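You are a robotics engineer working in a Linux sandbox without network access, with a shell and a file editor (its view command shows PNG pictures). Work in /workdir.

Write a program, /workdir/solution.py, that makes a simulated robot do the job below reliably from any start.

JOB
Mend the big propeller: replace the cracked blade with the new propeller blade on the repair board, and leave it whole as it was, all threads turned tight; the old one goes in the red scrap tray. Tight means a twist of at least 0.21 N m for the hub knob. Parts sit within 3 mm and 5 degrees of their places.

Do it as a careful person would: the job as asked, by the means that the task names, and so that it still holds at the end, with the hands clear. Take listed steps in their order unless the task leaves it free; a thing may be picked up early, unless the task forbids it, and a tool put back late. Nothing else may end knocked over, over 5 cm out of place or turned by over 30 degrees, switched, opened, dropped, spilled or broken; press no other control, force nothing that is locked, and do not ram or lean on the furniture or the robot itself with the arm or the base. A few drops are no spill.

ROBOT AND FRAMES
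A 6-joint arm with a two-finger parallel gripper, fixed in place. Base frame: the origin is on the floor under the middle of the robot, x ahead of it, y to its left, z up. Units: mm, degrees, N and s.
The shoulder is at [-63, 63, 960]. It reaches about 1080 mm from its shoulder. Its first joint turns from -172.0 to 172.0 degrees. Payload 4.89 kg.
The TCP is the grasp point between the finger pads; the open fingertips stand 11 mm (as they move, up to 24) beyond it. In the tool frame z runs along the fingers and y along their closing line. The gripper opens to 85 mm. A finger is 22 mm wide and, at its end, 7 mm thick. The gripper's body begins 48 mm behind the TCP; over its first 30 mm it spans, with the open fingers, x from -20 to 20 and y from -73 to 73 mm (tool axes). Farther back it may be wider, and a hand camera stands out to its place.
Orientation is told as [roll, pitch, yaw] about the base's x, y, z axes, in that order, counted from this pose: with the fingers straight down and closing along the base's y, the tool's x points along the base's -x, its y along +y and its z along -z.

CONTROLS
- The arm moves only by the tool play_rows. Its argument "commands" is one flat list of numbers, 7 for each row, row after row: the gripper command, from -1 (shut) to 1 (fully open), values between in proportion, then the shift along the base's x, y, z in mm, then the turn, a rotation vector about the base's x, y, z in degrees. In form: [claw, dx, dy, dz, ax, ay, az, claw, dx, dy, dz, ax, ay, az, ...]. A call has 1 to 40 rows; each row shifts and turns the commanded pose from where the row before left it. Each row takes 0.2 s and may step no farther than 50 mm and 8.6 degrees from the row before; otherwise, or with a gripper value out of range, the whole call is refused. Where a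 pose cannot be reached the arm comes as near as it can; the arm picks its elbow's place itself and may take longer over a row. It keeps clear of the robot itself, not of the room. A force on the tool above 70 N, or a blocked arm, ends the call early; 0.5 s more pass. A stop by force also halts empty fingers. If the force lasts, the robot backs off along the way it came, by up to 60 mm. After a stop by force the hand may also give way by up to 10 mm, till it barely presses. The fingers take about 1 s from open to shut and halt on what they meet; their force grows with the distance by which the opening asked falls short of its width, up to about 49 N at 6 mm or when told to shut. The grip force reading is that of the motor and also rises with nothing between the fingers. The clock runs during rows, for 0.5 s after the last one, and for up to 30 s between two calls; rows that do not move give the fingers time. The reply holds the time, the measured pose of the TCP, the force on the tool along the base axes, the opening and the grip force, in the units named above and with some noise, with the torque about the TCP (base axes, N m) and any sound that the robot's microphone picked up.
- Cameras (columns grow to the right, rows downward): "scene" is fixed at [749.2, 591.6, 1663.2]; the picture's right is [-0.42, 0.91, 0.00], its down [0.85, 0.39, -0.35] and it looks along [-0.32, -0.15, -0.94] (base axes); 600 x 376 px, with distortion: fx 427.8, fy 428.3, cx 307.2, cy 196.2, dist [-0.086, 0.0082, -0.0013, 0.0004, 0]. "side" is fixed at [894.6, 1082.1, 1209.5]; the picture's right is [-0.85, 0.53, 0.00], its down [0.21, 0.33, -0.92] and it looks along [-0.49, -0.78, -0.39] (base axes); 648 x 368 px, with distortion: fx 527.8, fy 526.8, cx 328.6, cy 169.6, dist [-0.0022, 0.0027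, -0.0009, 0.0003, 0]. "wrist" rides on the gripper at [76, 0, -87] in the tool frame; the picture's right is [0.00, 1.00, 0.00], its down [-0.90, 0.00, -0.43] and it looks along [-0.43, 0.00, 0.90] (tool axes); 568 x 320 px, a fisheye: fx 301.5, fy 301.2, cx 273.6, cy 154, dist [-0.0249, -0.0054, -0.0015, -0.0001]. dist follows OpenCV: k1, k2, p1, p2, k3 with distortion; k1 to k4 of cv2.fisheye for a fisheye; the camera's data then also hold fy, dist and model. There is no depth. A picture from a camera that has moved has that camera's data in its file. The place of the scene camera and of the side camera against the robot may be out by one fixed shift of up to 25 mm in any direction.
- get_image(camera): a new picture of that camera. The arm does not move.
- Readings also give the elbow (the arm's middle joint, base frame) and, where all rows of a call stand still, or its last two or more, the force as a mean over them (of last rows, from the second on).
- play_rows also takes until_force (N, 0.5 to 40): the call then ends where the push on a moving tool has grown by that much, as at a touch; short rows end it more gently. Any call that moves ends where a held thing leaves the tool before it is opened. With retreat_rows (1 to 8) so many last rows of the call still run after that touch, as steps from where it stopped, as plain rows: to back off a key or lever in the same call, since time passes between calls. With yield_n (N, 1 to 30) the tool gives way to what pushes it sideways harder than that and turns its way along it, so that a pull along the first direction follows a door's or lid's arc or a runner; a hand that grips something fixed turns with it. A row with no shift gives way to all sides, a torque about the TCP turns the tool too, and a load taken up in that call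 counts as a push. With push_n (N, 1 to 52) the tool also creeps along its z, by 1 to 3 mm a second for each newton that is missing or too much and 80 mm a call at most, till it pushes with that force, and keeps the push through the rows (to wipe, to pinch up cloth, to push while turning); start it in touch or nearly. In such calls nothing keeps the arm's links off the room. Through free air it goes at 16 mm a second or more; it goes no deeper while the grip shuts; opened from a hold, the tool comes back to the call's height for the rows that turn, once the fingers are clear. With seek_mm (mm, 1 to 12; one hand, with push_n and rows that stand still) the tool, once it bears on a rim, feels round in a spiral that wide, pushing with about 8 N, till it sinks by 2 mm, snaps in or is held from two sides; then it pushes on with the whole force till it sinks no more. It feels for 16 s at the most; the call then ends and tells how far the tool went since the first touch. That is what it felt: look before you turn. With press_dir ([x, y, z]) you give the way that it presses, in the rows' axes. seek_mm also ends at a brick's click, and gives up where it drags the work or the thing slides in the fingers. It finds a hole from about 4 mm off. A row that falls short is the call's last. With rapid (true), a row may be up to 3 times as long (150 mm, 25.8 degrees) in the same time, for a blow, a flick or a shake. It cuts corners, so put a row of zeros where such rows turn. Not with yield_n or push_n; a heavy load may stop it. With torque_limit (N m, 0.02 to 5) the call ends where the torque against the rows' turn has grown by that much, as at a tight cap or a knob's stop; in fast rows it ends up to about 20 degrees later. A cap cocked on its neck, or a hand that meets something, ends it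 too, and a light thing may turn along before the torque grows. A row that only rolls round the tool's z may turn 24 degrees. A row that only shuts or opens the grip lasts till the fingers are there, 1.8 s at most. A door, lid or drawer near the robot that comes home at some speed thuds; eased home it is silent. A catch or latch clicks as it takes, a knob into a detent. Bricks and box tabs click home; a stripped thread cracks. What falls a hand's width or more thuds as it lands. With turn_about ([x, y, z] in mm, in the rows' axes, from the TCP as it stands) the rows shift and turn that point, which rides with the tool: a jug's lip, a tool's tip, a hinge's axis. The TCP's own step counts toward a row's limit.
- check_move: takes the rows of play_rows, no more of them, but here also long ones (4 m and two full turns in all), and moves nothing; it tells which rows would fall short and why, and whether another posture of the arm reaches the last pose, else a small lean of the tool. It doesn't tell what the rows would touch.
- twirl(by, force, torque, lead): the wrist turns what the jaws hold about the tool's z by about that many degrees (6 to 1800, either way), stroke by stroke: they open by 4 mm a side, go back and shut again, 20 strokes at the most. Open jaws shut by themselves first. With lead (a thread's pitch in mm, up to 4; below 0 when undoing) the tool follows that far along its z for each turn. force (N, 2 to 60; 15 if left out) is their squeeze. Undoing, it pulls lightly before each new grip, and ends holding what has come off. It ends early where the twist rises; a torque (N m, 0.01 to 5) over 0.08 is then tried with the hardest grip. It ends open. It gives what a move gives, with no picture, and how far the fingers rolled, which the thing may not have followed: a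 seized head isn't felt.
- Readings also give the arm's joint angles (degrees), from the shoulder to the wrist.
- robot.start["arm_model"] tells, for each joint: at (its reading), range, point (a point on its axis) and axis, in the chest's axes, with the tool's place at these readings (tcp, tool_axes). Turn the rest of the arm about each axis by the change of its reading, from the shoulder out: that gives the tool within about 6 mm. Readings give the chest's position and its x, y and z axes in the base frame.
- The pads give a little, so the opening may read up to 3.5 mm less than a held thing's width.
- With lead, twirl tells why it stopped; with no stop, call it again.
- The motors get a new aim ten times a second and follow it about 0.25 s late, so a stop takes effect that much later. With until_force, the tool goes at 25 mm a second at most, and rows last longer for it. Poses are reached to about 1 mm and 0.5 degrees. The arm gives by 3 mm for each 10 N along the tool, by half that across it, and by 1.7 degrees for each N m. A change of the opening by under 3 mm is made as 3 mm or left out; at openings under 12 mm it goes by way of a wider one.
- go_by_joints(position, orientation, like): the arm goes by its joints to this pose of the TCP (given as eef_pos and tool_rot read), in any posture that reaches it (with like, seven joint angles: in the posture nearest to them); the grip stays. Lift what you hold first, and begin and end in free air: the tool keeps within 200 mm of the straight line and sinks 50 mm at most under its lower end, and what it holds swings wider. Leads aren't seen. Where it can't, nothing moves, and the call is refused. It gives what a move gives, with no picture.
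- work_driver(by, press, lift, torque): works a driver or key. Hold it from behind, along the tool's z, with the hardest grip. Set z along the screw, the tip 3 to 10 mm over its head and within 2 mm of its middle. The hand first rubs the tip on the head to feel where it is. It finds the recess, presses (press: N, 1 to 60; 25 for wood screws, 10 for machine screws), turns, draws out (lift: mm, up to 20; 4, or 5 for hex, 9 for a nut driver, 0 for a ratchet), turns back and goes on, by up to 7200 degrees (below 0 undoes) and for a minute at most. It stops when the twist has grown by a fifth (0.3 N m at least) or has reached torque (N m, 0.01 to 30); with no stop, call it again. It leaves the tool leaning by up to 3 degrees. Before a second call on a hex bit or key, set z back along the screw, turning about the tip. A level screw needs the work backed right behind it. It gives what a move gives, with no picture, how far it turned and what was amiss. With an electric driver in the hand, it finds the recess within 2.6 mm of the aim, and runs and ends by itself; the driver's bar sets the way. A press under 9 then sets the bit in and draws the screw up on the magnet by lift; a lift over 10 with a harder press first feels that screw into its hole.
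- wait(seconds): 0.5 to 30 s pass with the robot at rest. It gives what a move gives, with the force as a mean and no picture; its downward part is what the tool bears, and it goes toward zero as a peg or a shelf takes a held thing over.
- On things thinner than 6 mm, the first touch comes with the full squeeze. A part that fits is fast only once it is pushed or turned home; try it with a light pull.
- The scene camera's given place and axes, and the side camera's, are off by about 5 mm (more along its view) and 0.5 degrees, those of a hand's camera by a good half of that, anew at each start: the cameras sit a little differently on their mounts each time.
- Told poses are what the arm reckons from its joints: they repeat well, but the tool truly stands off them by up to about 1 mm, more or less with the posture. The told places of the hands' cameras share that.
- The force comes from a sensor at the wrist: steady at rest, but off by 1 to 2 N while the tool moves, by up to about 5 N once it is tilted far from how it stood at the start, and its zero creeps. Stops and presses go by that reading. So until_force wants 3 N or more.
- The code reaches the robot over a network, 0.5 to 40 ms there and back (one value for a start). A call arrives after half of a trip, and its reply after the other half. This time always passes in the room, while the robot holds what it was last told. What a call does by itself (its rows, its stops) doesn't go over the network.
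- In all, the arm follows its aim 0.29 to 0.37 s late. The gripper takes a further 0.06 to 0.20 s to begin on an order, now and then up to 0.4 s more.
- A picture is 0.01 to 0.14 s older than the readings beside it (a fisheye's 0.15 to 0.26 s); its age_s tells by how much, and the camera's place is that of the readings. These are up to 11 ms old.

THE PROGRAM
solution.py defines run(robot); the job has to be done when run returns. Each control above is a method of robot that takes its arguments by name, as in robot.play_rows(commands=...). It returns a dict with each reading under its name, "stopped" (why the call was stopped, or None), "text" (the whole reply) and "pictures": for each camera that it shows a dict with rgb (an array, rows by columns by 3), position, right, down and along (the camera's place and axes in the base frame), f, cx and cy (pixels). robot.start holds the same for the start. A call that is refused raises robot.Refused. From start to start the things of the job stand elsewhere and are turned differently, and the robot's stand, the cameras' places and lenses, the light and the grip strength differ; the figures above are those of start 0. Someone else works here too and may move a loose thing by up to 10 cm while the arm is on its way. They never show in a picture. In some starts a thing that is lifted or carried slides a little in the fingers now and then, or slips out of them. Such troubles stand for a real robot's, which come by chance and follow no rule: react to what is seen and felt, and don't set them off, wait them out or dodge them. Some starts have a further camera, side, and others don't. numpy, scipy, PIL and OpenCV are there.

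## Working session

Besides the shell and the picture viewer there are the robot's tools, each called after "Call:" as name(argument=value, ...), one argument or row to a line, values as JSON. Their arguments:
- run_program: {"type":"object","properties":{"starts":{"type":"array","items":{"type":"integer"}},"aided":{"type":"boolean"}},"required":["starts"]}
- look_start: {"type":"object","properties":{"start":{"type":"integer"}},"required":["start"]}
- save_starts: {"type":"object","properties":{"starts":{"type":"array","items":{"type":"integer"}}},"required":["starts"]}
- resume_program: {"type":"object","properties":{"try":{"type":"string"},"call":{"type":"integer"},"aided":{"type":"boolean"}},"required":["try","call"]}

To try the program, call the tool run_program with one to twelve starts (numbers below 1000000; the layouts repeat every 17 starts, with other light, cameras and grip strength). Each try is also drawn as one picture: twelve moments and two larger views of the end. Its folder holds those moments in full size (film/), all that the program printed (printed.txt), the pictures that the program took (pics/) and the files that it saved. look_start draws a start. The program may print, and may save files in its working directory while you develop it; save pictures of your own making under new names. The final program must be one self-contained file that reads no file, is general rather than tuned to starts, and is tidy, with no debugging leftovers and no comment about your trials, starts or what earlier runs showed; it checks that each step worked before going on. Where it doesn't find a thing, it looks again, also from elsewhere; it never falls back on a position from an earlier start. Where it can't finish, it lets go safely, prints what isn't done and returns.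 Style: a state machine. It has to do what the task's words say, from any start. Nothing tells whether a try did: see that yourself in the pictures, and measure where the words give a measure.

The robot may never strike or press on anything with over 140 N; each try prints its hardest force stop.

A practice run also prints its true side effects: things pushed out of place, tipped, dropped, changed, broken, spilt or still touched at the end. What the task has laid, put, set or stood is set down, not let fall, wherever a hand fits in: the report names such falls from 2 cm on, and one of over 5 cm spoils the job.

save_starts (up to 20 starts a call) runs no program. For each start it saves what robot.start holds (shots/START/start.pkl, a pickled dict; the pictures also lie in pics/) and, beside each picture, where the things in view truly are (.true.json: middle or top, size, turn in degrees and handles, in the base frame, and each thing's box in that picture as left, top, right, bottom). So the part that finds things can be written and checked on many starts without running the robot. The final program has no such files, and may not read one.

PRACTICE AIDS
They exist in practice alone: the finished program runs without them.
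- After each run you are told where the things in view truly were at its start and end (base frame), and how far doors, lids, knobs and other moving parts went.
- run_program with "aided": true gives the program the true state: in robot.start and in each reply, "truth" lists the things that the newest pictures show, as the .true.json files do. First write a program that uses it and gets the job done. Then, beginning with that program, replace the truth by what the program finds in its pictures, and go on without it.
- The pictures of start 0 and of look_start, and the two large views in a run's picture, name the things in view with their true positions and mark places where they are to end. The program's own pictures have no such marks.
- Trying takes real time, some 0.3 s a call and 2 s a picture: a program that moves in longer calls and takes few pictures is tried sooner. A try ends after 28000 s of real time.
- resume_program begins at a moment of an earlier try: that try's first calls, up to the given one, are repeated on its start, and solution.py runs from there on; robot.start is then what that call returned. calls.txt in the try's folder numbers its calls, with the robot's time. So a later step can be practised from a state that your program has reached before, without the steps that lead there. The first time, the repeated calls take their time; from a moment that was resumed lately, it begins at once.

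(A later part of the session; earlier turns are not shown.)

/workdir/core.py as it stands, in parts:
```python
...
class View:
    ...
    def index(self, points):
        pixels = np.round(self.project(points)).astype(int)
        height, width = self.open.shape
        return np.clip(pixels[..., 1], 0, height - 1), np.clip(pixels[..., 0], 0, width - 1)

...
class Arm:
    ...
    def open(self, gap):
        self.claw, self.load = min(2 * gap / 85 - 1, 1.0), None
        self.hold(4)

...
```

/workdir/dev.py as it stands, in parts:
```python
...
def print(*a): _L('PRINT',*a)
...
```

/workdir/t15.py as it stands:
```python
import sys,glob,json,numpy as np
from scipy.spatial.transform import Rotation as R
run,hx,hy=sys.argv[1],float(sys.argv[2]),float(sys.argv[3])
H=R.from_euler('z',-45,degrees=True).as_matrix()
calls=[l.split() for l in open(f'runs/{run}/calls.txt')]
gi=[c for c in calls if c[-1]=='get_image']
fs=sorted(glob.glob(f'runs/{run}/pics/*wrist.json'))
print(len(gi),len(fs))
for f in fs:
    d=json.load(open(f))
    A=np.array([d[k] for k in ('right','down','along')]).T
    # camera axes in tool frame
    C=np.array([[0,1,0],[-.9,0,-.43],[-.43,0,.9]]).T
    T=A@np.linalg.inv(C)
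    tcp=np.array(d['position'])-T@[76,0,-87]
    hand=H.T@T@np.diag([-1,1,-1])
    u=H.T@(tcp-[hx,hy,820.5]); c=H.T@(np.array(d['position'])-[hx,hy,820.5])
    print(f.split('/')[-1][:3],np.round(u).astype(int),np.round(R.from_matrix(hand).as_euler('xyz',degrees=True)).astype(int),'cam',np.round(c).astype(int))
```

Call:
run_program(
  starts=[1737,1738,1739,1740,1741,1742,1743,1744,1745,1746,1747,1748],
  aided=false,
)

```text
start 1737: the program ran to its end; ended at 1353 s after 558 calls; force stops 0; side effects: none; picture: runs/049_start1737/film.png
truly, at the start (base frame, mm): propeller blade middle [705.0, 603.0, 812.0], turned 135.0 degrees; propeller blade middle [567.0, 571.0, 778.0], turned -45.0 degrees; hub yoke middle [774.0, 534.0, 820.0], turned -45.0 degrees; hub knob middle [774.0, 534.0, 832.0], turned -45.0 degrees; cracked blade middle [843.0, 465.0, 812.0], turned -45.0 degrees; scrap top [817.0, 322.0, 766.0], turned -45.0 degrees; repair board middle [732.0, 491.0, 767.0], turned -45.0 degrees; red scrap tray middle [817.0, 322.0, 775.0], turned -45.0 degrees; propeller stand middle [774.0, 534.0, 797.0], turned -45.0 degrees
truly, at the end (base frame, mm): propeller blade middle [706.0, 603.0, 812.0], turned 135.0 degrees; propeller blade middle [843.0, 465.0, 812.0], turned -45.0 degrees; hub yoke middle [774.0, 534.0, 820.0], turned -45.0 degrees; hub knob middle [703.0, 407.0, 769.0], turned -153.0 degrees; cracked blade middle [818.0, 320.0, 772.0], turned -45.0 degrees; scrap top [817.0, 322.0, 766.0], turned -45.0 degrees; propeller stand middle [774.0, 534.0, 797.0], turned -45.0 degrees; repair board middle [732.0, 491.0, 767.0], turned -45.0 degrees; aisle side small motor middle [857.0, 708.0, 857.0], turned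 to 0.0 degrees (shut 0.0, open 360.0); aisle side propeller middle [842.0, 715.0, 870.0], turned -45.0 degrees; red scrap tray middle [817.0, 322.0, 775.0], turned -45.0 degrees; lock nut middle [1054.0, 655.0, 877.0], turned -45.0 degrees; outer propeller middle [1054.0, 639.0, 870.0], turned -45.0 degrees; outer small motor middle [1054.0, 655.0, 857.0], turned to -0.0 degrees (shut 0.0, open 360.0); cream flight battery middle [937.0, 809.0, 881.0], turned -45.0 degrees; battery strap middle [984.0, 796.0, 901.0], turned to -0.0 degrees (shut 0.0, open 150.0)
truly, parts that move: aisle side small motor turns from 0 (shut) to 360 (open) degrees: 0 at the start, 0 to 0 on the way, 0 at the end; outer small motor turns from 0 (shut) to 360 (open) degrees: -0 at the start, -0 to -0 on the way, -0 at the end; battery strap turns from 0 (shut) to 150 (open) degrees: -0 at the start, -0 to -0 on the way, -0 at the end; phone stand turns from 0 (shut) to 44 (open) degrees: 44 at the start, 44 to 44 on the way, 44 at the end; receiver power button slides from 0 (shut) to 1 (open) mm: -0 at the start, -0 to -0 on the way, -0 at the end; receiver search button slides from 0 (shut) to 1 (open) mm: -0 at the start, -0 to -0 on the way, -0 at the end; phone power button slides from 0 (shut) to 1 (open) mm: -0 at the start, -0 to -0 on the way, -0 at the end; aisle side heavy motor turns from 0 (shut) to 360 (open) degrees: 0 at the start, 0 to 0 on the way, 0 at the end
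unscrew_knob: the part slipped out of the fingers
park_knob: the part slipped out of the fingers
fit_knob: there was no room for the fingers round the knob
fit_knob: there was no room for the fingers round the knob
fit_knob: there was no room for the fingers round the knob
fit_knob: there was no room for the fingers round the knob
fit_knob: there was no room for the fingers round the knob
fit_knob: there was no room for the fingers round the knob
fit_knob: there was no room for the fingers round the knob
fit_knob: there was no room for the fingers round the knob
fit_knob: there was no room for the fingers round the knob
fit_knob: there was no room for the fingers round the knob
fit_knob: there was no room for the fingers round the knob
fit_knob: there was no room for the fingers round the knob
fit_knob: there was no room for the fingers round the knob
fit_knob: there was no room for the fingers round the knob
fit_knob: there was no room for the fingers round the knob
fit_knob: there was no room for the fingers round the knob
fit_knob: there was no room for the fingers round the knob
fit_knob: there was no room for the fingers round the knob
fit_knob: there was no room for the fingers round the knob
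fit_knob: there was no room for the fingers round the knob
Not done: the job stopped at 'fit knob'; this and all later steps are left.

start 1738: the program ran to its end; ended at 769 s after 347 calls; force stops 0; side effects: none; picture: runs/049_start1738/film.png
truly, at the start (base frame, mm): propeller blade middle [634.0, 532.0, 812.0], turned 135.0 degrees; propeller blade middle [496.0, 500.0, 778.0], turned -45.0 degrees; hub yoke middle [703.0, 463.0, 820.0], turned -45.0 degrees; hub knob middle [703.0, 463.0, 832.0], turned -45.0 degrees; cracked blade middle [772.0, 395.0, 812.0], turned -45.0 degrees; scrap top [746.0, 251.0, 766.0], turned -45.0 degrees; red scrap tray middle [746.0, 251.0, 775.0], turned -45.0 degrees
truly, at the end (base frame, mm): propeller blade middle [634.0, 533.0, 812.0], turned 135.0 degrees; propeller blade middle [771.0, 394.0, 812.0], turned -46.0 degrees; hub yoke middle [702.0, 463.0, 820.0], turned -45.0 degrees; hub knob middle [703.0, 463.0, 832.0], turned -158.0 degrees; cracked blade middle [747.0, 249.0, 772.0], turned -45.0 degrees; scrap top [746.0, 251.0, 766.0], turned -45.0 degrees; propeller stand middle [703.0, 463.0, 797.0], turned -45.0 degrees; repair board middle [661.0, 421.0, 767.0], turned -45.0 degrees; red scrap tray middle [746.0, 251.0, 775.0], turned -45.0 degrees; lock nut middle [786.0, 637.0, 877.0], turned -45.0 degrees; aisle side propeller middle [771.0, 644.0, 870.0], turned -45.0 degrees; aisle side small motor middle [786.0, 637.0, 857.0], turned to 0.0 degrees (shut 0.0, open 360.0); lock nut middle [983.0, 585.0, 877.0], turned -45.0 degrees; outer propeller middle [983.0, 569.0, 870.0], turned -45.0 degrees; outer small motor middle [983.0, 585.0, 857.0], turned to -0.0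 degrees (shut 0.0, open 360.0); phone middle [747.0, 781.0, 828.0], turned -48.0 degrees
truly, parts that move: aisle side small motor turns from 0 (shut) to 360 (open) degrees: 0 at the start, 0 to 0 on the way, 0 at the end; outer small motor turns from 0 (shut) to 360 (open) degrees: -0 at the start, -0 to -0 on the way, -0 at the end; battery strap turns from 0 (shut) to 150 (open) degrees: -0 at the start, -0 to -0 on the way, -0 at the end; phone stand turns from 0 (shut) to 44 (open) degrees: 44 at the start, 44 to 44 on the way, 44 at the end; receiver channel button slides from 0 (shut) to 1 (open) mm: -0 at the start, -0 to -0 on the way, -0 at the end; phone power button slides from 0 (shut) to 1 (open) mm: -0 at the start, -0 to -0 on the way, -0 at the end; aisle side heavy motor turns from 0 (shut) to 360 (open) degrees: 0 at the start, 0 to 0 on the way, 0 at the end; receiver record button slides from 0 (shut) to 1 (open) mm: -0 at the start, -0 to -0 on the way, -0 at the end
The propeller is mended.

start 1739: the program ran to its end; ended at 798 s after 374 calls; force stops 0; side effects: none; picture: runs/049_start1739/film.png
truly, at the start (base frame, mm): propeller blade middle [635.0, 674.0, 812.0], turned 135.0 degrees; propeller blade middle [497.0, 642.0, 778.0], turned -45.0 degrees; hub yoke middle [704.0, 605.0, 820.0], turned -45.0 degrees; hub knob middle [704.0, 605.0, 832.0], turned -45.0 degrees; cracked blade middle [773.0, 536.0, 812.0], turned -45.0 degrees; scrap top [746.0, 392.0, 766.0], turned -45.0 degrees
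truly, at the end (base frame, mm): propeller blade middle [634.0, 674.0, 812.0], turned 135.0 degrees; propeller blade middle [771.0, 535.0, 812.0], turned -46.0 degrees; hub yoke middle [703.0, 604.0, 820.0], turned -45.0 degrees; hub knob middle [703.0, 604.0, 832.0], turned -158.0 degrees; cracked blade middle [748.0, 391.0, 772.0], turned -45.0 degrees; scrap top [746.0, 392.0, 766.0], turned -45.0 degrees; propeller stand middle [703.0, 604.0, 797.0], turned -45.0 degrees; repair board middle [661.0, 562.0, 767.0], turned -45.0 degrees; red scrap tray middle [746.0, 392.0, 775.0], turned -45.0 degrees; lock nut middle [787.0, 778.0, 877.0], turned -45.0 degrees; aisle side propeller middle [771.0, 785.0, 870.0], turned -45.0 degrees; aisle side small motor middle [787.0, 778.0, 857.0], turned to 0.0 degrees (shut 0.0, open 360.0); lock nut middle [984.0, 726.0, 877.0], turned -45.0 degrees; outer propeller middle [983.0, 710.0, 870.0], turned -45.0 degrees; outer small motor middle [984.0, 726.0, 857.0], turned to -0.0 degrees (shut 0.0, open 360.0); phone middle [747.0, 922.0, 828.0], turned -48.0 degrees
truly, parts that move: aisle side small motor turns from 0 (shut) to 360 (open) degrees: 0 at the start, 0 to 0 on the way, 0 at the end; outer small motor turns from 0 (shut) to 360 (open) degrees: -0 at the start, -0 to -0 on the way, -0 at the end; phone stand turns from 0 (shut) to 44 (open) degrees: 44 at the start, 44 to 44 on the way, 44 at the end; battery strap turns from 0 (shut) to 150 (open) degrees: -0 at the start, -0 to -0 on the way, -0 at the end; phone power button slides from 0 (shut) to 1 (open) mm: -0 at the start, -0 to -0 on the way, -0 at the end; aisle side heavy motor turns from 0 (shut) to 360 (open) degrees: 0 at the start, 0 to 0 on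 the way, 0 at the end; receiver record button slides from 0 (shut) to 1 (open) mm: -0 at the start, -0 to -0 on the way, -0 at the end; inner whip aerial turns from 0 (shut) to 75 (open) degrees: -0 at the start, -0 to -0 on the way, -0 at the end
fit_yoke: the part slipped out of the fingers
The propeller is mended.

start 1740: the program ran to its end; ended at 762 s after 346 calls; force stops 0; side effects: none; picture: runs/049_start1740/film.png
truly, at the start (base frame, mm): propeller blade middle [599.0, 567.0, 812.0], turned 135.0 degrees; propeller blade middle [461.0, 536.0, 778.0], turned -45.0 degrees; hub yoke middle [668.0, 499.0, 820.0], turned -45.0 degrees; hub knob middle [668.0, 499.0, 832.0], turned -45.0 degrees; cracked blade middle [737.0, 430.0, 812.0], turned -45.0 degrees; scrap top [711.0, 286.0, 766.0], turned -45.0 degrees; red scrap tray middle [711.0, 286.0, 775.0], turned -45.0 degrees; repair board middle [626.0, 456.0, 767.0], turned -45.0 degrees; propeller stand middle [668.0, 499.0, 797.0], turned -45.0 degrees
truly, at the end (base frame, mm): propeller blade middle [599.0, 567.0, 812.0], turned 135.0 degrees; propeller blade middle [736.0, 428.0, 812.0], turned -46.0 degrees; hub yoke middle [668.0, 498.0, 820.0], turned -45.0 degrees; hub knob middle [668.0, 498.0, 832.0], turned -154.0 degrees; cracked blade middle [712.0, 285.0, 772.0], turned -45.0 degrees; scrap top [711.0, 286.0, 766.0], turned -45.0 degrees; propeller stand middle [668.0, 498.0, 797.0], turned -45.0 degrees; repair board middle [626.0, 456.0, 767.0], turned -45.0 degrees; red scrap tray middle [711.0, 286.0, 775.0], turned -45.0 degrees; lock nut middle [751.0, 672.0, 877.0], turned -45.0 degrees; aisle side propeller middle [736.0, 679.0,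 870.0], turned -45.0 degrees; aisle side small motor middle [751.0, 672.0, 857.0], turned to 0.0 degrees (shut 0.0, open 360.0); lock nut middle [948.0, 620.0, 877.0], turned -45.0 degrees; outer propeller middle [948.0, 604.0, 870.0], turned -45.0 degrees; outer small motor middle [948.0, 620.0, 857.0], turned to -0.0 degrees (shut 0.0, open 360.0); phone middle [711.0, 816.0, 828.0], turned -48.0 degrees
truly, parts that move: aisle side small motor turns from 0 (shut) to 360 (open) degrees: 0 at the start, 0 to 0 on the way, 0 at the end; outer small motor turns from 0 (shut) to 360 (open) degrees: -0 at the start, -0 to -0 on the way, -0 at the end; battery strap turns from 0 (shut) to 150 (open) degrees: -0 at the start, -0 to -0 on the way, -0 at the end; receiver search button slides from 0 (shut) to 1 (open) mm: -0 at the start, -0 to -0 on the way, -0 at the end; receiver band button slides from 0 (shut) to 1 (open) mm: -0 at the start, -0 to -0 on the way, -0 at the end; phone power button slides from 0 (shut) to 1 (open) mm: -0 at the start, -0 to -0 on the way, -0 at the end; aisle side heavy motor turns from 0 (shut) to 360 (open) degrees: 0 at the start, 0 to 0 on the way, 0 at the end; inner whip aerial turns from 0 (shut) to 75 (open) degrees: -0 at the start, -0 to -0 on the way, -0 at the end
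The propeller is mended.

start 1741: the program ran to its end; ended at 781 s after 373 calls; force stops 0; side effects: none; picture: runs/049_start1741/film.png
truly, at the start (base frame, mm): propeller blade middle [564.0, 674.0, 812.0], turned 135.0 degrees; propeller blade middle [426.0, 642.0, 778.0], turned -45.0 degrees; hub yoke middle [633.0, 605.0, 820.0], turned -45.0 degrees; hub knob middle [633.0, 605.0, 832.0], turned -45.0 degrees; cracked blade middle [702.0, 536.0, 812.0], turned -45.0 degrees; scrap top [675.0, 392.0, 766.0], turned -45.0 degrees; repair board middle [590.0, 562.0, 767.0], turned -45.0 degrees; propeller stand middle [633.0, 605.0, 797.0], turned -45.0 degrees
truly, at the end (base frame, mm): propeller blade middle [564.0, 673.0, 812.0], turned 134.0 degrees; propeller blade middle [700.0, 535.0, 812.0], turned -46.0 degrees; hub yoke middle [633.0, 604.0, 820.0], turned -45.0 degrees; hub knob middle [633.0, 604.0, 832.0], turned -155.0 degrees; cracked blade middle [676.0, 392.0, 772.0], turned -45.0 degrees; scrap top [675.0, 392.0, 766.0], turned -45.0 degrees; propeller stand middle [633.0, 604.0, 797.0], turned -45.0 degrees; repair board middle [590.0, 562.0, 767.0], turned -45.0 degrees; red scrap tray middle [675.0, 392.0, 775.0], turned -45.0 degrees; lock nut middle [716.0, 778.0, 877.0], turned -45.0 degrees; aisle side propeller middle [700.0, 785.0, 870.0], turned -45.0 degrees; aisle side small motor middle [716.0, 778.0, 857.0], turned to 0.0 degrees (shut 0.0, open 360.0); lock nut middle [913.0, 726.0, 877.0], turned -45.0 degrees; outer propeller middle [913.0, 710.0, 870.0], turned -45.0 degrees; outer small motor middle [913.0, 726.0, 857.0], turned to -0.0 degrees (shut 0.0, open 360.0); phone middle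 [676.0, 922.0, 828.0], turned -48.0 degrees
truly, parts that move: aisle side small motor turns from 0 (shut) to 360 (open) degrees: 0 at the start, 0 to 0 on the way, 0 at the end; outer small motor turns from 0 (shut) to 360 (open) degrees: -0 at the start, -0 to -0 on the way, -0 at the end; battery strap turns from 0 (shut) to 150 (open) degrees: -0 at the start, -0 to -0 on the way, -0 at the end; receiver power button slides from 0 (shut) to 1 (open) mm: -0 at the start, -0 to -0 on the way, -0 at the end; receiver search button slides from 0 (shut) to 1 (open) mm: -0 at the start, -0 to -0 on the way, -0 at the end; receiver band button slides from 0 (shut) to 1 (open) mm: -0 at the start, -0 to -0 on the way, -0 at the end; phone power button slides from 0 (shut) to 1 (open) mm: -0 at the start, -0 to -0 on the way, -0 at the end; inner whip aerial turns from 0 (shut) to 75 (open) degrees: -0 at the start, -0 to -0 on the way, -0 at the end
scrap_blade: the part slipped out of the fingers
The propeller is mended.

start 1742: the program ran to its end; ended at 794 s after 347 calls; force stops 0; side effects: none; picture: runs/049_start1742/film.png
truly, at the start (base frame, mm): propeller blade middle [670.0, 567.0, 812.0], turned 135.0 degrees; propeller blade middle [532.0, 536.0, 778.0], turned -45.0 degrees; hub yoke middle [739.0, 499.0, 820.0], turned -45.0 degrees; hub knob middle [739.0, 499.0, 832.0], turned -45.0 degrees; cracked blade middle [808.0, 430.0, 812.0], turned -45.0 degrees; scrap top [781.0, 286.0, 766.0], turned -45.0 degrees; propeller nut middle [326.0, 888.0, 907.0], turned -45.0 degrees; aisle side heavy motor middle [326.0, 888.0, 860.0], turned to 0.0 degrees (shut 0.0, open 360.0)
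truly, at the end (base frame, mm): propeller blade middle [670.0, 568.0, 812.0], turned 135.0 degrees; propeller blade middle [806.0, 429.0, 812.0], turned -46.0 degrees; hub yoke middle [739.0, 498.0, 820.0], turned -45.0 degrees; hub knob middle [739.0, 498.0, 832.0], turned -154.0 degrees; cracked blade middle [782.0, 285.0, 772.0], turned -45.0 degrees; scrap top [781.0, 286.0, 766.0], turned -45.0 degrees; propeller stand middle [739.0, 498.0, 797.0], turned -45.0 degrees; repair board middle [696.0, 456.0, 767.0], turned -45.0 degrees; red scrap tray middle [781.0, 286.0, 775.0], turned -45.0 degrees; lock nut middle [822.0, 672.0, 877.0], turned -45.0 degrees; aisle side propeller middle [806.0, 679.0, 870.0], turned -45.0 degrees; aisle side small motor middle [822.0, 672.0, 857.0], turned to 0.0 degrees (shut 0.0, open 360.0); lock nut middle [1019.0, 620.0, 877.0], turned -45.0 degrees; outer propeller middle [1019.0, 604.0, 870.0], turned -45.0 degrees; outer small motor middle [1019.0, 620.0, 857.0], turned to -0.0 degrees (shut 0.0, open 360.0); phone middle [782.0, 816.0, 828.0], turned -48.0 degrees
truly, parts that move: aisle side heavy motor turns from 0 (shut) to 360 (open) degrees: 0 at the start, 0 to 0 on the way, 0 at the end; aisle side small motor turns from 0 (shut) to 360 (open) degrees: 0 at the start, 0 to 0 on the way, 0 at the end; outer small motor turns from 0 (shut) to 360 (open) degrees: -0 at the start, -0 to -0 on the way, -0 at the end; battery strap turns from 0 (shut) to 150 (open) degrees: -0 at the start, -0 to -0 on the way, -0 at the end; phone stand turns from 0 (shut) to 44 (open) degrees: 44 at the start, 44 to 44 on the way, 44 at the end; receiver record button slides from 0 (shut) to 1 (open) mm: -0 at the start, -0 to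 -0 on the way, -0 at the end; phone power button slides from 0 (shut) to 1 (open) mm: -0 at the start, -0 to -0 on the way, -0 at the end; inner whip aerial turns from 0 (shut) to 75 (open) degrees: -0 at the start, -0 to -0 on the way, -0 at the end
The propeller is mended.

start 1743: the program ran to its end; ended at 772 s after 353 calls; force stops 0; side effects: none; picture: runs/049_start1743/film.png
truly, at the start (base frame, mm): propeller blade middle [634.0, 603.0, 812.0], turned 135.0 degrees; propeller blade middle [496.0, 571.0, 778.0], turned -45.0 degrees; hub yoke middle [703.0, 534.0, 820.0], turned -45.0 degrees; hub knob middle [703.0, 534.0, 832.0], turned -45.0 degrees; cracked blade middle [772.0, 465.0, 812.0], turned -45.0 degrees; scrap top [746.0, 322.0, 766.0], turned -45.0 degrees; red scrap tray middle [746.0, 322.0, 775.0], turned -45.0 degrees
truly, at the end (base frame, mm): propeller blade middle [635.0, 604.0, 812.0], turned 134.0 degrees; propeller blade middle [771.0, 465.0, 812.0], turned -45.0 degrees; hub yoke middle [703.0, 534.0, 820.0], turned -45.0 degrees; hub knob middle [703.0, 534.0, 832.0], turned -83.0 degrees; cracked blade middle [747.0, 321.0, 772.0], turned -45.0 degrees; scrap top [746.0, 322.0, 766.0], turned -45.0 degrees; propeller stand middle [703.0, 534.0, 797.0], turned -45.0 degrees; repair board middle [661.0, 492.0, 767.0], turned -45.0 degrees; red scrap tray middle [746.0, 322.0, 775.0], turned -45.0 degrees; lock nut middle [786.0, 708.0, 877.0], turned -45.0 degrees; aisle side propeller middle [771.0, 715.0, 870.0], turned -45.0 degrees; aisle side small motor middle [786.0, 708.0, 857.0], turned to 0.0 degrees (shut 0.0, open 360.0); lock nut middle [983.0, 655.0, 877.0], turned -45.0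 degrees; outer propeller middle [983.0, 640.0, 870.0], turned -45.0 degrees; outer small motor middle [983.0, 655.0, 857.0], turned to -0.0 degrees (shut 0.0, open 360.0); phone middle [747.0, 852.0, 828.0], turned -48.0 degrees
truly, parts that move: aisle side small motor turns from 0 (shut) to 360 (open) degrees: 0 at the start, 0 to 0 on the way, 0 at the end; outer small motor turns from 0 (shut) to 360 (open) degrees: -0 at the start, -0 to -0 on the way, -0 at the end; battery strap turns from 0 (shut) to 150 (open) degrees: -0 at the start, -0 to -0 on the way, -0 at the end; phone stand turns from 0 (shut) to 44 (open) degrees: 44 at the start, 44 to 44 on the way, 44 at the end; receiver power button slides from 0 (shut) to 1 (open) mm: -0 at the start, -0 to -0 on the way, -0 at the end; receiver search button slides from 0 (shut) to 1 (open) mm: -0 at the start, -0 to -0 on the way, -0 at the end; phone power button slides from 0 (shut) to 1 (open) mm: -0 at the start, -0 to -0 on the way, -0 at the end; aisle side heavy motor turns from 0 (shut) to 360 (open) degrees: 0 at the start, 0 to 0 on the way, 0 at the end
unscrew_knob: the part slipped out of the fingers
The propeller is mended.

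start 1744: the program ran to its end; ended at 769 s after 351 calls; force stops 0; side effects: none; picture: runs/049_start1744/film.png
truly, at the start (base frame, mm): propeller blade middle [705.0, 603.0, 812.0], turned 135.0 degrees; propeller blade middle [567.0, 571.0, 778.0], turned -45.0 degrees; hub yoke middle [774.0, 534.0, 820.0], turned -45.0 degrees; hub knob middle [774.0, 534.0, 832.0], turned -45.0 degrees; cracked blade middle [843.0, 465.0, 812.0], turned -45.0 degrees; scrap top [817.0, 322.0, 766.0], turned -45.0 degrees
truly, at the end (base frame, mm): propeller blade middle [705.0, 603.0, 812.0], turned 135.0 degrees; propeller blade middle [842.0, 465.0, 812.0], turned -46.0 degrees; hub yoke middle [773.0, 534.0, 820.0], turned -45.0 degrees; hub knob middle [774.0, 534.0, 832.0], turned -154.0 degrees; cracked blade middle [819.0, 321.0, 772.0], turned -45.0 degrees; scrap top [817.0, 322.0, 766.0], turned -45.0 degrees; propeller stand middle [774.0, 534.0, 797.0], turned -45.0 degrees; repair board middle [732.0, 492.0, 767.0], turned -45.0 degrees; red scrap tray middle [817.0, 322.0, 775.0], turned -45.0 degrees; lock nut middle [857.0, 708.0, 877.0], turned -45.0 degrees; aisle side propeller middle [841.0, 715.0, 870.0], turned -45.0 degrees; aisle side small motor middle [857.0, 708.0, 857.0], turned to 0.0 degrees (shut 0.0, open 360.0); lock nut middle [1054.0, 655.0, 877.0], turned -45.0 degrees; outer propeller middle [1054.0, 640.0, 870.0], turned -45.0 degrees; outer small motor middle [1054.0, 655.0, 857.0], turned to -0.0 degrees (shut 0.0, open 360.0); phone middle [817.0, 852.0, 828.0], turned -48.0 degrees
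truly, parts that move: aisle side small motor turns from 0 (shut) to 360 (open) degrees: 0 at the start, 0 to 0 on the way, 0 at the end; outer small motor turns from 0 (shut) to 360 (open) degrees: -0 at the start, -0 to -0 on the way, -0 at the end; battery strap turns from 0 (shut) to 150 (open) degrees: -0 at the start, -0 to -0 on the way, -0 at the end; phone stand turns from 0 (shut) to 44 (open) degrees: 44 at the start, 44 to 44 on the way, 44 at the end; receiver search button slides from 0 (shut) to 1 (open) mm: -0 at the start, -0 to -0 on the way, -0 at the end; receiver band button slides from 0 (shut) to 1 (open) mm: -0 at the start, -0 to -0 on the way, -0 at the end; receiver channel button slides from 0 (shut) to 1 (open) mm: -0 at the start, -0 to -0 on the way, -0 at the end; phone power button slides from 0 (shut) to 1 (open) mm: -0 at the start, -0 to -0 on the way, -0 at the end
The propeller is mended.

start 1745: the program ran to its end; ended at 864 s after 400 calls; force stops 0; side effects: none; picture: runs/049_start1745/film.png
truly, at the start (base frame, mm): propeller blade middle [635.0, 532.0, 812.0], turned 135.0 degrees; propeller blade middle [497.0, 500.0, 778.0], turned -45.0 degrees; hub yoke middle [704.0, 463.0, 820.0], turned -45.0 degrees; hub knob middle [704.0, 463.0, 832.0], turned -45.0 degrees; cracked blade middle [773.0, 394.0, 812.0], turned -45.0 degrees; scrap top [746.0, 251.0, 766.0], turned -45.0 degrees; propeller nut middle [291.0, 853.0, 907.0], turned -45.0 degrees
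truly, at the end (base frame, mm): propeller blade middle [635.0, 532.0, 812.0], turned 134.0 degrees; propeller blade middle [771.0, 393.0, 812.0], turned -46.0 degrees; hub yoke middle [703.0, 463.0, 820.0], turned -45.0 degrees; hub knob middle [703.0, 463.0, 832.0], turned -159.0 degrees; cracked blade middle [747.0, 250.0, 772.0], turned -45.0 degrees; scrap top [746.0, 251.0, 766.0], turned -45.0 degrees; propeller stand middle [703.0, 463.0, 797.0], turned -45.0 degrees; repair board middle [661.0, 421.0, 767.0], turned -45.0 degrees; red scrap tray middle [746.0, 251.0, 775.0], turned -45.0 degrees; lock nut middle [787.0, 637.0, 877.0], turned -45.0 degrees; aisle side propeller middle [771.0, 644.0, 870.0], turned -45.0 degrees; aisle side small motor middle [787.0, 637.0, 857.0], turned to 0.0 degrees (shut 0.0, open 360.0); lock nut middle [984.0, 584.0, 877.0], turned -45.0 degrees; outer propeller middle [983.0, 569.0, 870.0], turned -45.0 degrees; outer small motor middle [984.0, 584.0, 857.0], turned to -0.0 degrees (shut 0.0, open 360.0); phone middle [747.0, 781.0, 828.0], turned -48.0 degrees
truly, parts that move: aisle side small motor turns from 0 (shut) to 360 (open) degrees: 0 at the start, 0 to 0 on the way, 0 at the end; outer small motor turns from 0 (shut) to 360 (open) degrees: -0 at the start, -0 to -0 on the way, -0 at the end; battery strap turns from 0 (shut) to 150 (open) degrees: -0 at the start, -0 to -0 on the way, -0 at the end; phone stand turns from 0 (shut) to 44 (open) degrees: 44 at the start, 44 to 44 on the way, 44 at the end; receiver power button slides from 0 (shut) to 1 (open) mm: -0 at the start, -0 to -0 on the way, -0 at the end; receiver search button slides from 0 (shut) to 1 (open) mm: -0 at the start, -0 to -0 on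 the way, -0 at the end; phone power button slides from 0 (shut) to 1 (open) mm: -0 at the start, -0 to -0 on the way, -0 at the end; aisle side heavy motor turns from 0 (shut) to 360 (open) degrees: 0 at the start, 0 to 0 on the way, 0 at the end
fit_yoke: the part slipped out of the fingers
fit_yoke: the part slipped out of the fingers
The propeller is mended.

start 1746: the program ran to its end; ended at 803 s after 348 calls; force stops 0; side effects: none; picture: runs/049_start1746/film.png
truly, at the start (base frame, mm): propeller blade middle [635.0, 674.0, 812.0], turned 135.0 degrees; propeller blade middle [497.0, 642.0, 778.0], turned -45.0 degrees; hub yoke middle [704.0, 605.0, 820.0], turned -45.0 degrees; hub knob middle [704.0, 605.0, 832.0], turned -45.0 degrees; cracked blade middle [773.0, 536.0, 812.0], turned -45.0 degrees; scrap top [746.0, 392.0, 766.0], turned -45.0 degrees
truly, at the end (base frame, mm): propeller blade middle [635.0, 674.0, 812.0], turned 134.0 degrees; propeller blade middle [772.0, 535.0, 812.0], turned -46.0 degrees; hub yoke middle [704.0, 604.0, 820.0], turned -45.0 degrees; hub knob middle [704.0, 604.0, 832.0], turned -155.0 degrees; cracked blade middle [747.0, 391.0, 772.0], turned -45.0 degrees; scrap top [746.0, 392.0, 766.0], turned -45.0 degrees; propeller stand middle [704.0, 604.0, 797.0], turned -45.0 degrees; repair board middle [661.0, 562.0, 767.0], turned -45.0 degrees; red scrap tray middle [746.0, 392.0, 775.0], turned -45.0 degrees; lock nut middle [787.0, 778.0, 877.0], turned -45.0 degrees; aisle side propeller middle [771.0, 785.0, 870.0], turned -45.0 degrees; aisle side small motor middle [787.0, 778.0, 857.0], turned to 0.0 degrees (shut 0.0, open 360.0); lock nut middle [984.0, 726.0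, 877.0], turned -45.0 degrees; outer propeller middle [983.0, 710.0, 870.0], turned -45.0 degrees; outer small motor middle [984.0, 726.0, 857.0], turned to -0.0 degrees (shut 0.0, open 360.0); phone middle [747.0, 922.0, 828.0], turned -48.0 degrees
truly, parts that move: aisle side small motor turns from 0 (shut) to 360 (open) degrees: 0 at the start, 0 to 0 on the way, 0 at the end; outer small motor turns from 0 (shut) to 360 (open) degrees: -0 at the start, -0 to -0 on the way, -0 at the end; battery strap turns from 0 (shut) to 150 (open) degrees: -0 at the start, -0 to -0 on the way, -0 at the end; receiver channel button slides from 0 (shut) to 1 (open) mm: -0 at the start, -0 to -0 on the way, -0 at the end; phone power button slides from 0 (shut) to 1 (open) mm: -0 at the start, -0 to -0 on the way, -0 at the end; aisle side heavy motor turns from 0 (shut) to 360 (open) degrees: 0 at the start, 0 to 0 on the way, 0 at the end; inner whip aerial turns from 0 (shut) to 75 (open) degrees: -0 at the start, -0 to -0 on the way, -0 at the end; receiver band button slides from 0 (shut) to 1 (open) mm: -0 at the start, -0 to -0 on the way, -0 at the end
The propeller is mended.

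start 1747: the program ran to its end; ended at 759 s after 346 calls; force stops 0; side effects: none; picture: runs/049_start1747/film.png
truly, at the start (base frame, mm): propeller blade middle [599.0, 568.0, 812.0], turned 135.0 degrees; propeller blade middle [461.0, 536.0, 778.0], turned -45.0 degrees; hub yoke middle [668.0, 499.0, 820.0], turned -45.0 degrees; hub knob middle [668.0, 499.0, 832.0], turned -45.0 degrees; cracked blade middle [737.0, 430.0, 812.0], turned -45.0 degrees; scrap top [711.0, 287.0, 766.0], turned -45.0 degrees; red scrap tray middle [711.0, 287.0, 775.0], turned -45.0 degrees
truly, at the end (base frame, mm): propeller blade middle [599.0, 568.0, 812.0], turned 135.0 degrees; propeller blade middle [736.0, 429.0, 812.0], turned -46.0 degrees; hub yoke middle [668.0, 499.0, 820.0], turned -45.0 degrees; hub knob middle [668.0, 499.0, 832.0], turned -158.0 degrees; cracked blade middle [711.0, 285.0, 772.0], turned -45.0 degrees; scrap top [711.0, 287.0, 766.0], turned -45.0 degrees; propeller stand middle [668.0, 499.0, 797.0], turned -45.0 degrees; repair board middle [626.0, 456.0, 767.0], turned -45.0 degrees; red scrap tray middle [711.0, 287.0, 775.0], turned -45.0 degrees; lock nut middle [751.0, 673.0, 877.0], turned -45.0 degrees; aisle side propeller middle [735.0, 680.0, 870.0], turned -45.0 degrees; aisle side small motor middle [751.0, 673.0, 857.0], turned to 0.0 degrees (shut 0.0, open 360.0); lock nut middle [948.0, 620.0, 877.0], turned -45.0 degrees; outer propeller middle [948.0, 604.0, 870.0], turned -45.0 degrees; outer small motor middle [948.0, 620.0, 857.0], turned to -0.0 degrees (shut 0.0, open 360.0); phone middle [711.0, 816.0, 828.0], turned -48.0 degrees
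truly, parts that move: aisle side small motor turns from 0 (shut) to 360 (open) degrees: 0 at the start, 0 to 0 on the way, 0 at the end; outer small motor turns from 0 (shut) to 360 (open) degrees: -0 at the start, -0 to -0 on the way, -0 at the end; battery strap turns from 0 (shut) to 150 (open) degrees: -0 at the start, -0 to -0 on the way, -0 at the end; phone stand turns from 0 (shut) to 44 (open) degrees: 44 at the start, 44 to 44 on the way, 44 at the end; receiver record button slides from 0 (shut) to 1 (open) mm: -0 at the start, -0 to -0 on the way, -0 at the end; phone power button slides from 0 (shut) to 1 (open) mm: -0 at the start, -0 to -0 on the way, -0 at the end; aisle side heavy motor turns from 0 (shut) to 360 (open) degrees: 0 at the start, 0 to 0 on the way, 0 at the end; receiver band button slides from 0 (shut) to 1 (open) mm: -0 at the start, -0 to -0 on the way, -0 at the end
The propeller is mended.

start 1748: the program ran to its end; ended at 781 s after 347 calls; force stops 0; side effects: none; picture: runs/049_start1748/film.png
truly, at the start (base frame, mm): propeller blade middle [635.0, 674.0, 812.0], turned 135.0 degrees; propeller blade middle [497.0, 642.0, 778.0], turned -45.0 degrees; hub yoke middle [704.0, 605.0, 820.0], turned -45.0 degrees; hub knob middle [704.0, 605.0, 832.0], turned -45.0 degrees; cracked blade middle [773.0, 536.0, 812.0], turned -45.0 degrees; scrap top [746.0, 392.0, 766.0], turned -45.0 degrees
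truly, at the end (base frame, mm): propeller blade middle [635.0, 674.0, 812.0], turned 134.0 degrees; propeller blade middle [771.0, 535.0, 812.0], turned -46.0 degrees; hub yoke middle [703.0, 605.0, 820.0], turned -45.0 degrees; hub knob middle [703.0, 605.0, 832.0], turned -155.0 degrees; cracked blade middle [747.0, 391.0, 772.0], turned -45.0 degrees; scrap top [746.0, 392.0, 766.0], turned -45.0 degrees; propeller stand middle [703.0, 605.0, 797.0], turned -45.0 degrees; repair board middle [661.0, 562.0, 767.0], turned -45.0 degrees; red scrap tray middle [746.0, 392.0, 775.0], turned -45.0 degrees; lock nut middle [787.0, 778.0, 877.0], turned -45.0 degrees; aisle side propeller middle [771.0, 785.0, 870.0], turned -45.0 degrees; aisle side small motor middle [787.0, 778.0, 857.0], turned to 0.0 degrees (shut 0.0, open 360.0); lock nut middle [984.0, 726.0, 877.0], turned -45.0 degrees; outer propeller middle [983.0, 710.0, 870.0], turned -45.0 degrees; outer small motor middle [984.0, 726.0, 857.0], turned to -0.0 degrees (shut 0.0, open 360.0); phone middle [747.0, 922.0, 828.0], turned -48.0 degrees
truly, parts that move: aisle side small motor turns from 0 (shut) to 360 (open) degrees: 0 at the start, 0 to 0 on the way, 0 at the end; outer small motor turns from 0 (shut) to 360 (open) degrees: -0 at the start, -0 to -0 on the way, -0 at the end; inner whip aerial turns from 0 (shut) to 75 (open) degrees: -0 at the start, -0 to -0 on the way, -0 at the end; phone power button slides from 0 (shut) to 1 (open) mm: -0 at the start, -0 to -0 on the way, -0 at the end; aisle side heavy motor turns from 0 (shut) to 360 (open) degrees: 0 at the start, 0 to 0 on the way, 0 at the end; receiver record button slides from 0 (shut) to 1 (open) mm: -0 at the start, -0 to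 -0 on the way, -0 at the end; receiver band button slides from 0 (shut) to 1 (open) mm: -0 at the start, -0 to -0 on the way, -0 at the end; receiver search button slides from 0 (shut) to 1 (open) mm: -0 at the start, -0 to -0 on the way, -0 at the end
The propeller is mended.
```

```bash
cd /workdir; python3 t15.py 049_start1737 774 534 | awk 'NR>15' | cut -d'c' -f1 | tr '\n' ';' | tr -s ' ' | cut -c1-3800; echo; awk '{print $1,$4}' runs/049_start1737/calls.txt | sed -n 335,375p | tr '\n' ' '
```

```text
075 [ 1 4 59] [ 0 0 90] ;079 [ 1 -2 59] [0 0 0] ;084 [30 -1 59] [0 0 0] ;110 [ 31 -116 59] [ 0 0 89] ;114 [ 30 -122 58] [ 0 0 -1] ;119 [ 24 -112 58] [ 0 0 90] ;123 [ 23 -117 59] [0 0 0] ;129 [ 23 -116 -8] [0 0 0] ;136 [ 23 -116 -16] [0 0 0] ;140 [ 39 -140 -18] [0 0 0] ;151 [ 40 -134 58] [ 0 0 90] ;155 [ 39 -140 58] [0 0 0] ;159 [ 0 5 58] [ 0 0 90] ;163 [-1 0 58] [0 0 0] ;170 [ 0 -1 46] [0 0 0] ;176 [ 0 0 39] [0 0 0] ;183 [-31 -89 -17] [0 0 0] ;191 [-30 -85 58] [ 0 0 90] ;195 [-31 -90 58] [0 0 0] ;199 [ 180 -121 83] [0 0 0] ;203 [75 -1 58] [0 0 0] ;213 [25 0 31] [0 0 0] ;219 [ 109 -120 13] [0 0 0] ;220 [ 109 -120 13] [0 0 0] ;228 [ 181 -120 83] [0 0 0] ;232 [ 169 -116 58] [ 0 0 90] ;236 [ 169 -121 58] [0 0 0] ;240 [-185 -116 58] [ 0 0 90] ;245 [-186 -122 58] [0 0 0] ;249 [69 -1 58] [0 0 0] ;255 [-245 -121 4] [ 0 0 -1] ;261 [-246 -121 -4] [ 0 0 -1] ;268 [23 -1 45] [ 0 -1 0] ;277 [82 -7 58] [ 0 0 90] ;281 [84 -1 58] [0 0 0] ;286 [-30 -85 58] [ 0 0 90] ;290 [-31 -90 58] [0 0 0] ;294 [75 -1 58] [0 0 0] ;300 [-30 -90 -8] [0 0 0] ;306 [-30 -90 -15] [0 0 0] ;312 [-1 -1 52] [0 0 0] ;320 [ 0 5 59] [ 0 0 90] ;324 [-1 0 57] [0 0 0] ;328 [ 40 -135 59] [ 0 0 90] ;333 [ 40 -140 58] [0 0 0] ;337 [30 -1 58] [0 0 0] ;343 [ 39 -136 58] [ 0 0 90] ;347 [ 39 -141 58] [0 0 0] ;351 [30 -2 58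] [0 0 0] ;357 [ 39 -135 58] [ 0 0 90] ;361 [ 39 -141 58] [0 0 0] ;365 [29 -1 58] [0 0 0] ;371 [ 38 -136 58] [ 0 0 90] ;375 [ 38 -141 58] [0 0 0] ;379 [29 0 58] [0 0 0] ;385 [ 38 -136 58] [ 0 0 89] ;389 [ 38 -141 58] [ 0 0 -1] ;393 [28 -1 59] [0 0 0] ;399 [ 38 -136 58] [ 0 0 90] ;403 [ 38 -141 58] [0 0 1] ;407 [28 -2 58] [0 0 0] ;413 [ 39 -136 58] [ 0 0 89] ;417 [ 39 -141 58] [ 0 0 -1] ;421 [29 -1 58] [0 0 0] ;427 [ 39 -137 59] [ 0 0 89] ;431 [ 39 -142 58] [ 0 0 -1] ;435 [29 -2 58] [ 0 0 -1] ;441 [ 38 -136 59] [ 0 0 90] ;445 [ 38 -141 58] [0 0 0] ;449 [29 -1 58] [0 0 0] ;454 [ 38 -137 58] [ 0 0 90] ;459 [ 38 -141 58] [0 0 0] ;463 [28 -2 58] [0 0 0] ;468 [ 39 -136 58] [ 0 0 89] ;472 [ 39 -141 58] [ 0 0 -1] ;476 [29 -1 58] [0 0 0] ;482 [ 39 -137 58] [ 0 0 91] ;486 [ 39 -143 58] [0 0 1] ;490 [29 -2 58] [0 0 0] ;495 [ 39 -136 57] [ 0 0 90] ;500 [ 39 -141 58] [0 0 1] ;504 [29 -1 58] [0 0 0] ;509 [ 38 -136 58] [ 0 0 89] ;513 [ 38 -142 58] [0 0 0] ;517 [29 -2 58] [0 0 0] ;523 [ 39 -136 59] [ 0 0 89] ;527 [ 39 -141 58] [ 0 0 -1] ;531 [29 -1 58] [0 0 0] ;536 [ 39 -136 58] [ 0 0 89] ;540 [ 38 -142 58] [ 0 0 -1] ;544 [29 -1 58] [0 0 0] ;550 [ 38 -136 58] [ 0 0 90] ;554 [ 38 -141 58] [0 0 0] ;558 [28 -1 58] [0 0 0] ;563 [ 38 -136 58] [ 0 0 89] ;567 [ 38 -141 58] [0 0 0] ;571 [28 -1 58] [0 0 0] ;577 [ 38 -136 58] [ 0 0 91] ;581 [ 38 -141 58] [0 0 1] ;585 [28 -1 58] [0 0 0] ;590 [ 38 -135 58] [ 0 0 90] ;594 [ 38 -140 58] [0 0 0] ;598 [28 -1 58] [0 0 0] ;

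335 get_image 336 play_rows 337 check_move 338 play_rows 339 play_rows 340 get_image 341 check_move 342 play_rows 343 play_rows 344 get_image 345 check_move 346 play_rows 347 play_rows 348 get_image 349 play_rows 350 check_move 351 play_rows 352 play_rows 353 get_image 354 check_move 355 play_rows 356 play_rows 357 get_image 358 check_move 359 play_rows 360 play_rows 361 get_image 362 play_rows 363 check_move 364 play_rows 365 play_rows 366 get_image 367 check_move 368 play_rows 369 play_rows 370 get_image 371 check_move 372 play_rows 373 play_rows 374 get_image 375 play_rows 
```

```bash
cd /workdir && sed -n 128,150p runs/049_start1737/calls.txt | tr '\n' ';'; python3 - <<'E'
from PIL import Image, ImageDraw
fs=['136','140','151','328']
im=Image.new('RGB',(426*2,240*2))
for i,f in enumerate(fs):
    p=Image.open(f'runs/049_start1737/pics/{f}_wrist.png').convert('RGB').resize((426,240)); ImageDraw.Draw(p).text((3,3),f,fill=(255,255,0))
    im.paste(p,(426*(i%2),240*(i//2)))
im.save('v/a1737.png')
E
```

```text
128 313.4 s play_rows;129 313.4 s check_move;130 316.6 s play_rows;131 317.6 s play_rows;132 317.6 s get_image;133 317.6 s check_move;134 320.8 s play_rows;135 321.8 s play_rows;136 321.8 s get_image;137 322.3 s check_move;138 325.3 s play_rows;139 326.3 s play_rows;140 326.3 s get_image;141 326.4 s check_move;142 329.5 s play_rows;143 330.5 s play_rows;144 330.5 s get_image;145 331.1 s check_move;146 332.9 s play_rows;147 333.6 s play_rows;148 334.4 s play_rows;149 335.4 s play_rows;150 335.4 s get_image;
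```

View /workdir/v/a1737.png

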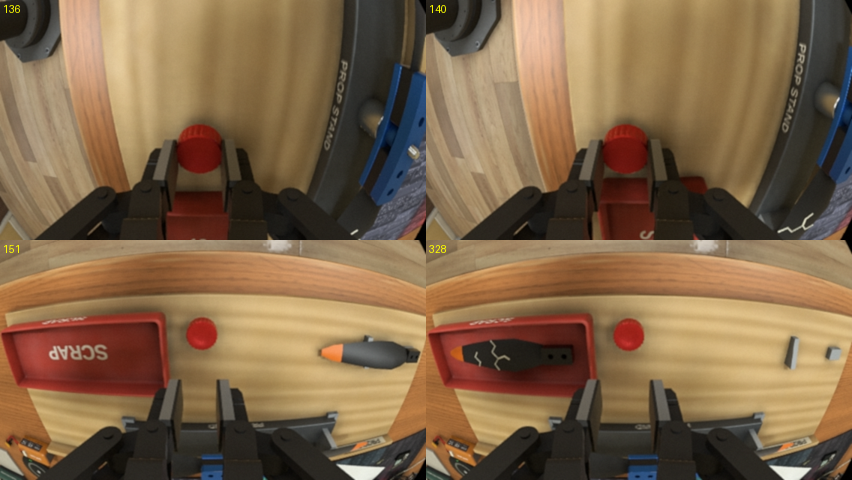

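```bash
cd /workdir && python3 - <<'E'
import glob
for run in ('049_start1737','049_start1738'):
    fs=[f.split('/')[-1][:3] for f in sorted(glob.glob(f'runs/{run}/pics/*wrist.json'))][1:]
    calls=[l.split() for l in open(f'runs/{run}/calls.txt')]
    gi=[i for i,c in enumerate(calls) if c[-1]=='get_image']
    k=fs.index('140') if run.endswith('37') else 16
    print(run,fs[k],fs[k+1],[(c[0],c[1],c[3][:5]) for c in calls[gi[k]:gi[k+1]+1]])
E
```

```text
049_start1737 140 151 [('122', '303.8', 'get_i'), ('123', '305.2', 'play_'), ('124', '306.4', 'play_'), ('125', '309.2', 'check'), ('126', '310.4', 'play_'), ('127', '312.2', 'play_'), ('128', '313.4', 'play_'), ('129', '313.4', 'check'), ('130', '316.6', 'play_'), ('131', '317.6', 'play_'), ('132', '317.6', 'get_i')]
049_start1738 104 111 [('87', '274.4', 'get_i'), ('88', '276.5', 'play_'), ('89', '278.1', 'play_'), ('90', '279.7', 'play_'), ('91', '279.7', 'check'), ('92', '282.8', 'play_'), ('93', '283.8', 'play_'), ('94', '283.8', 'get_i')]
```

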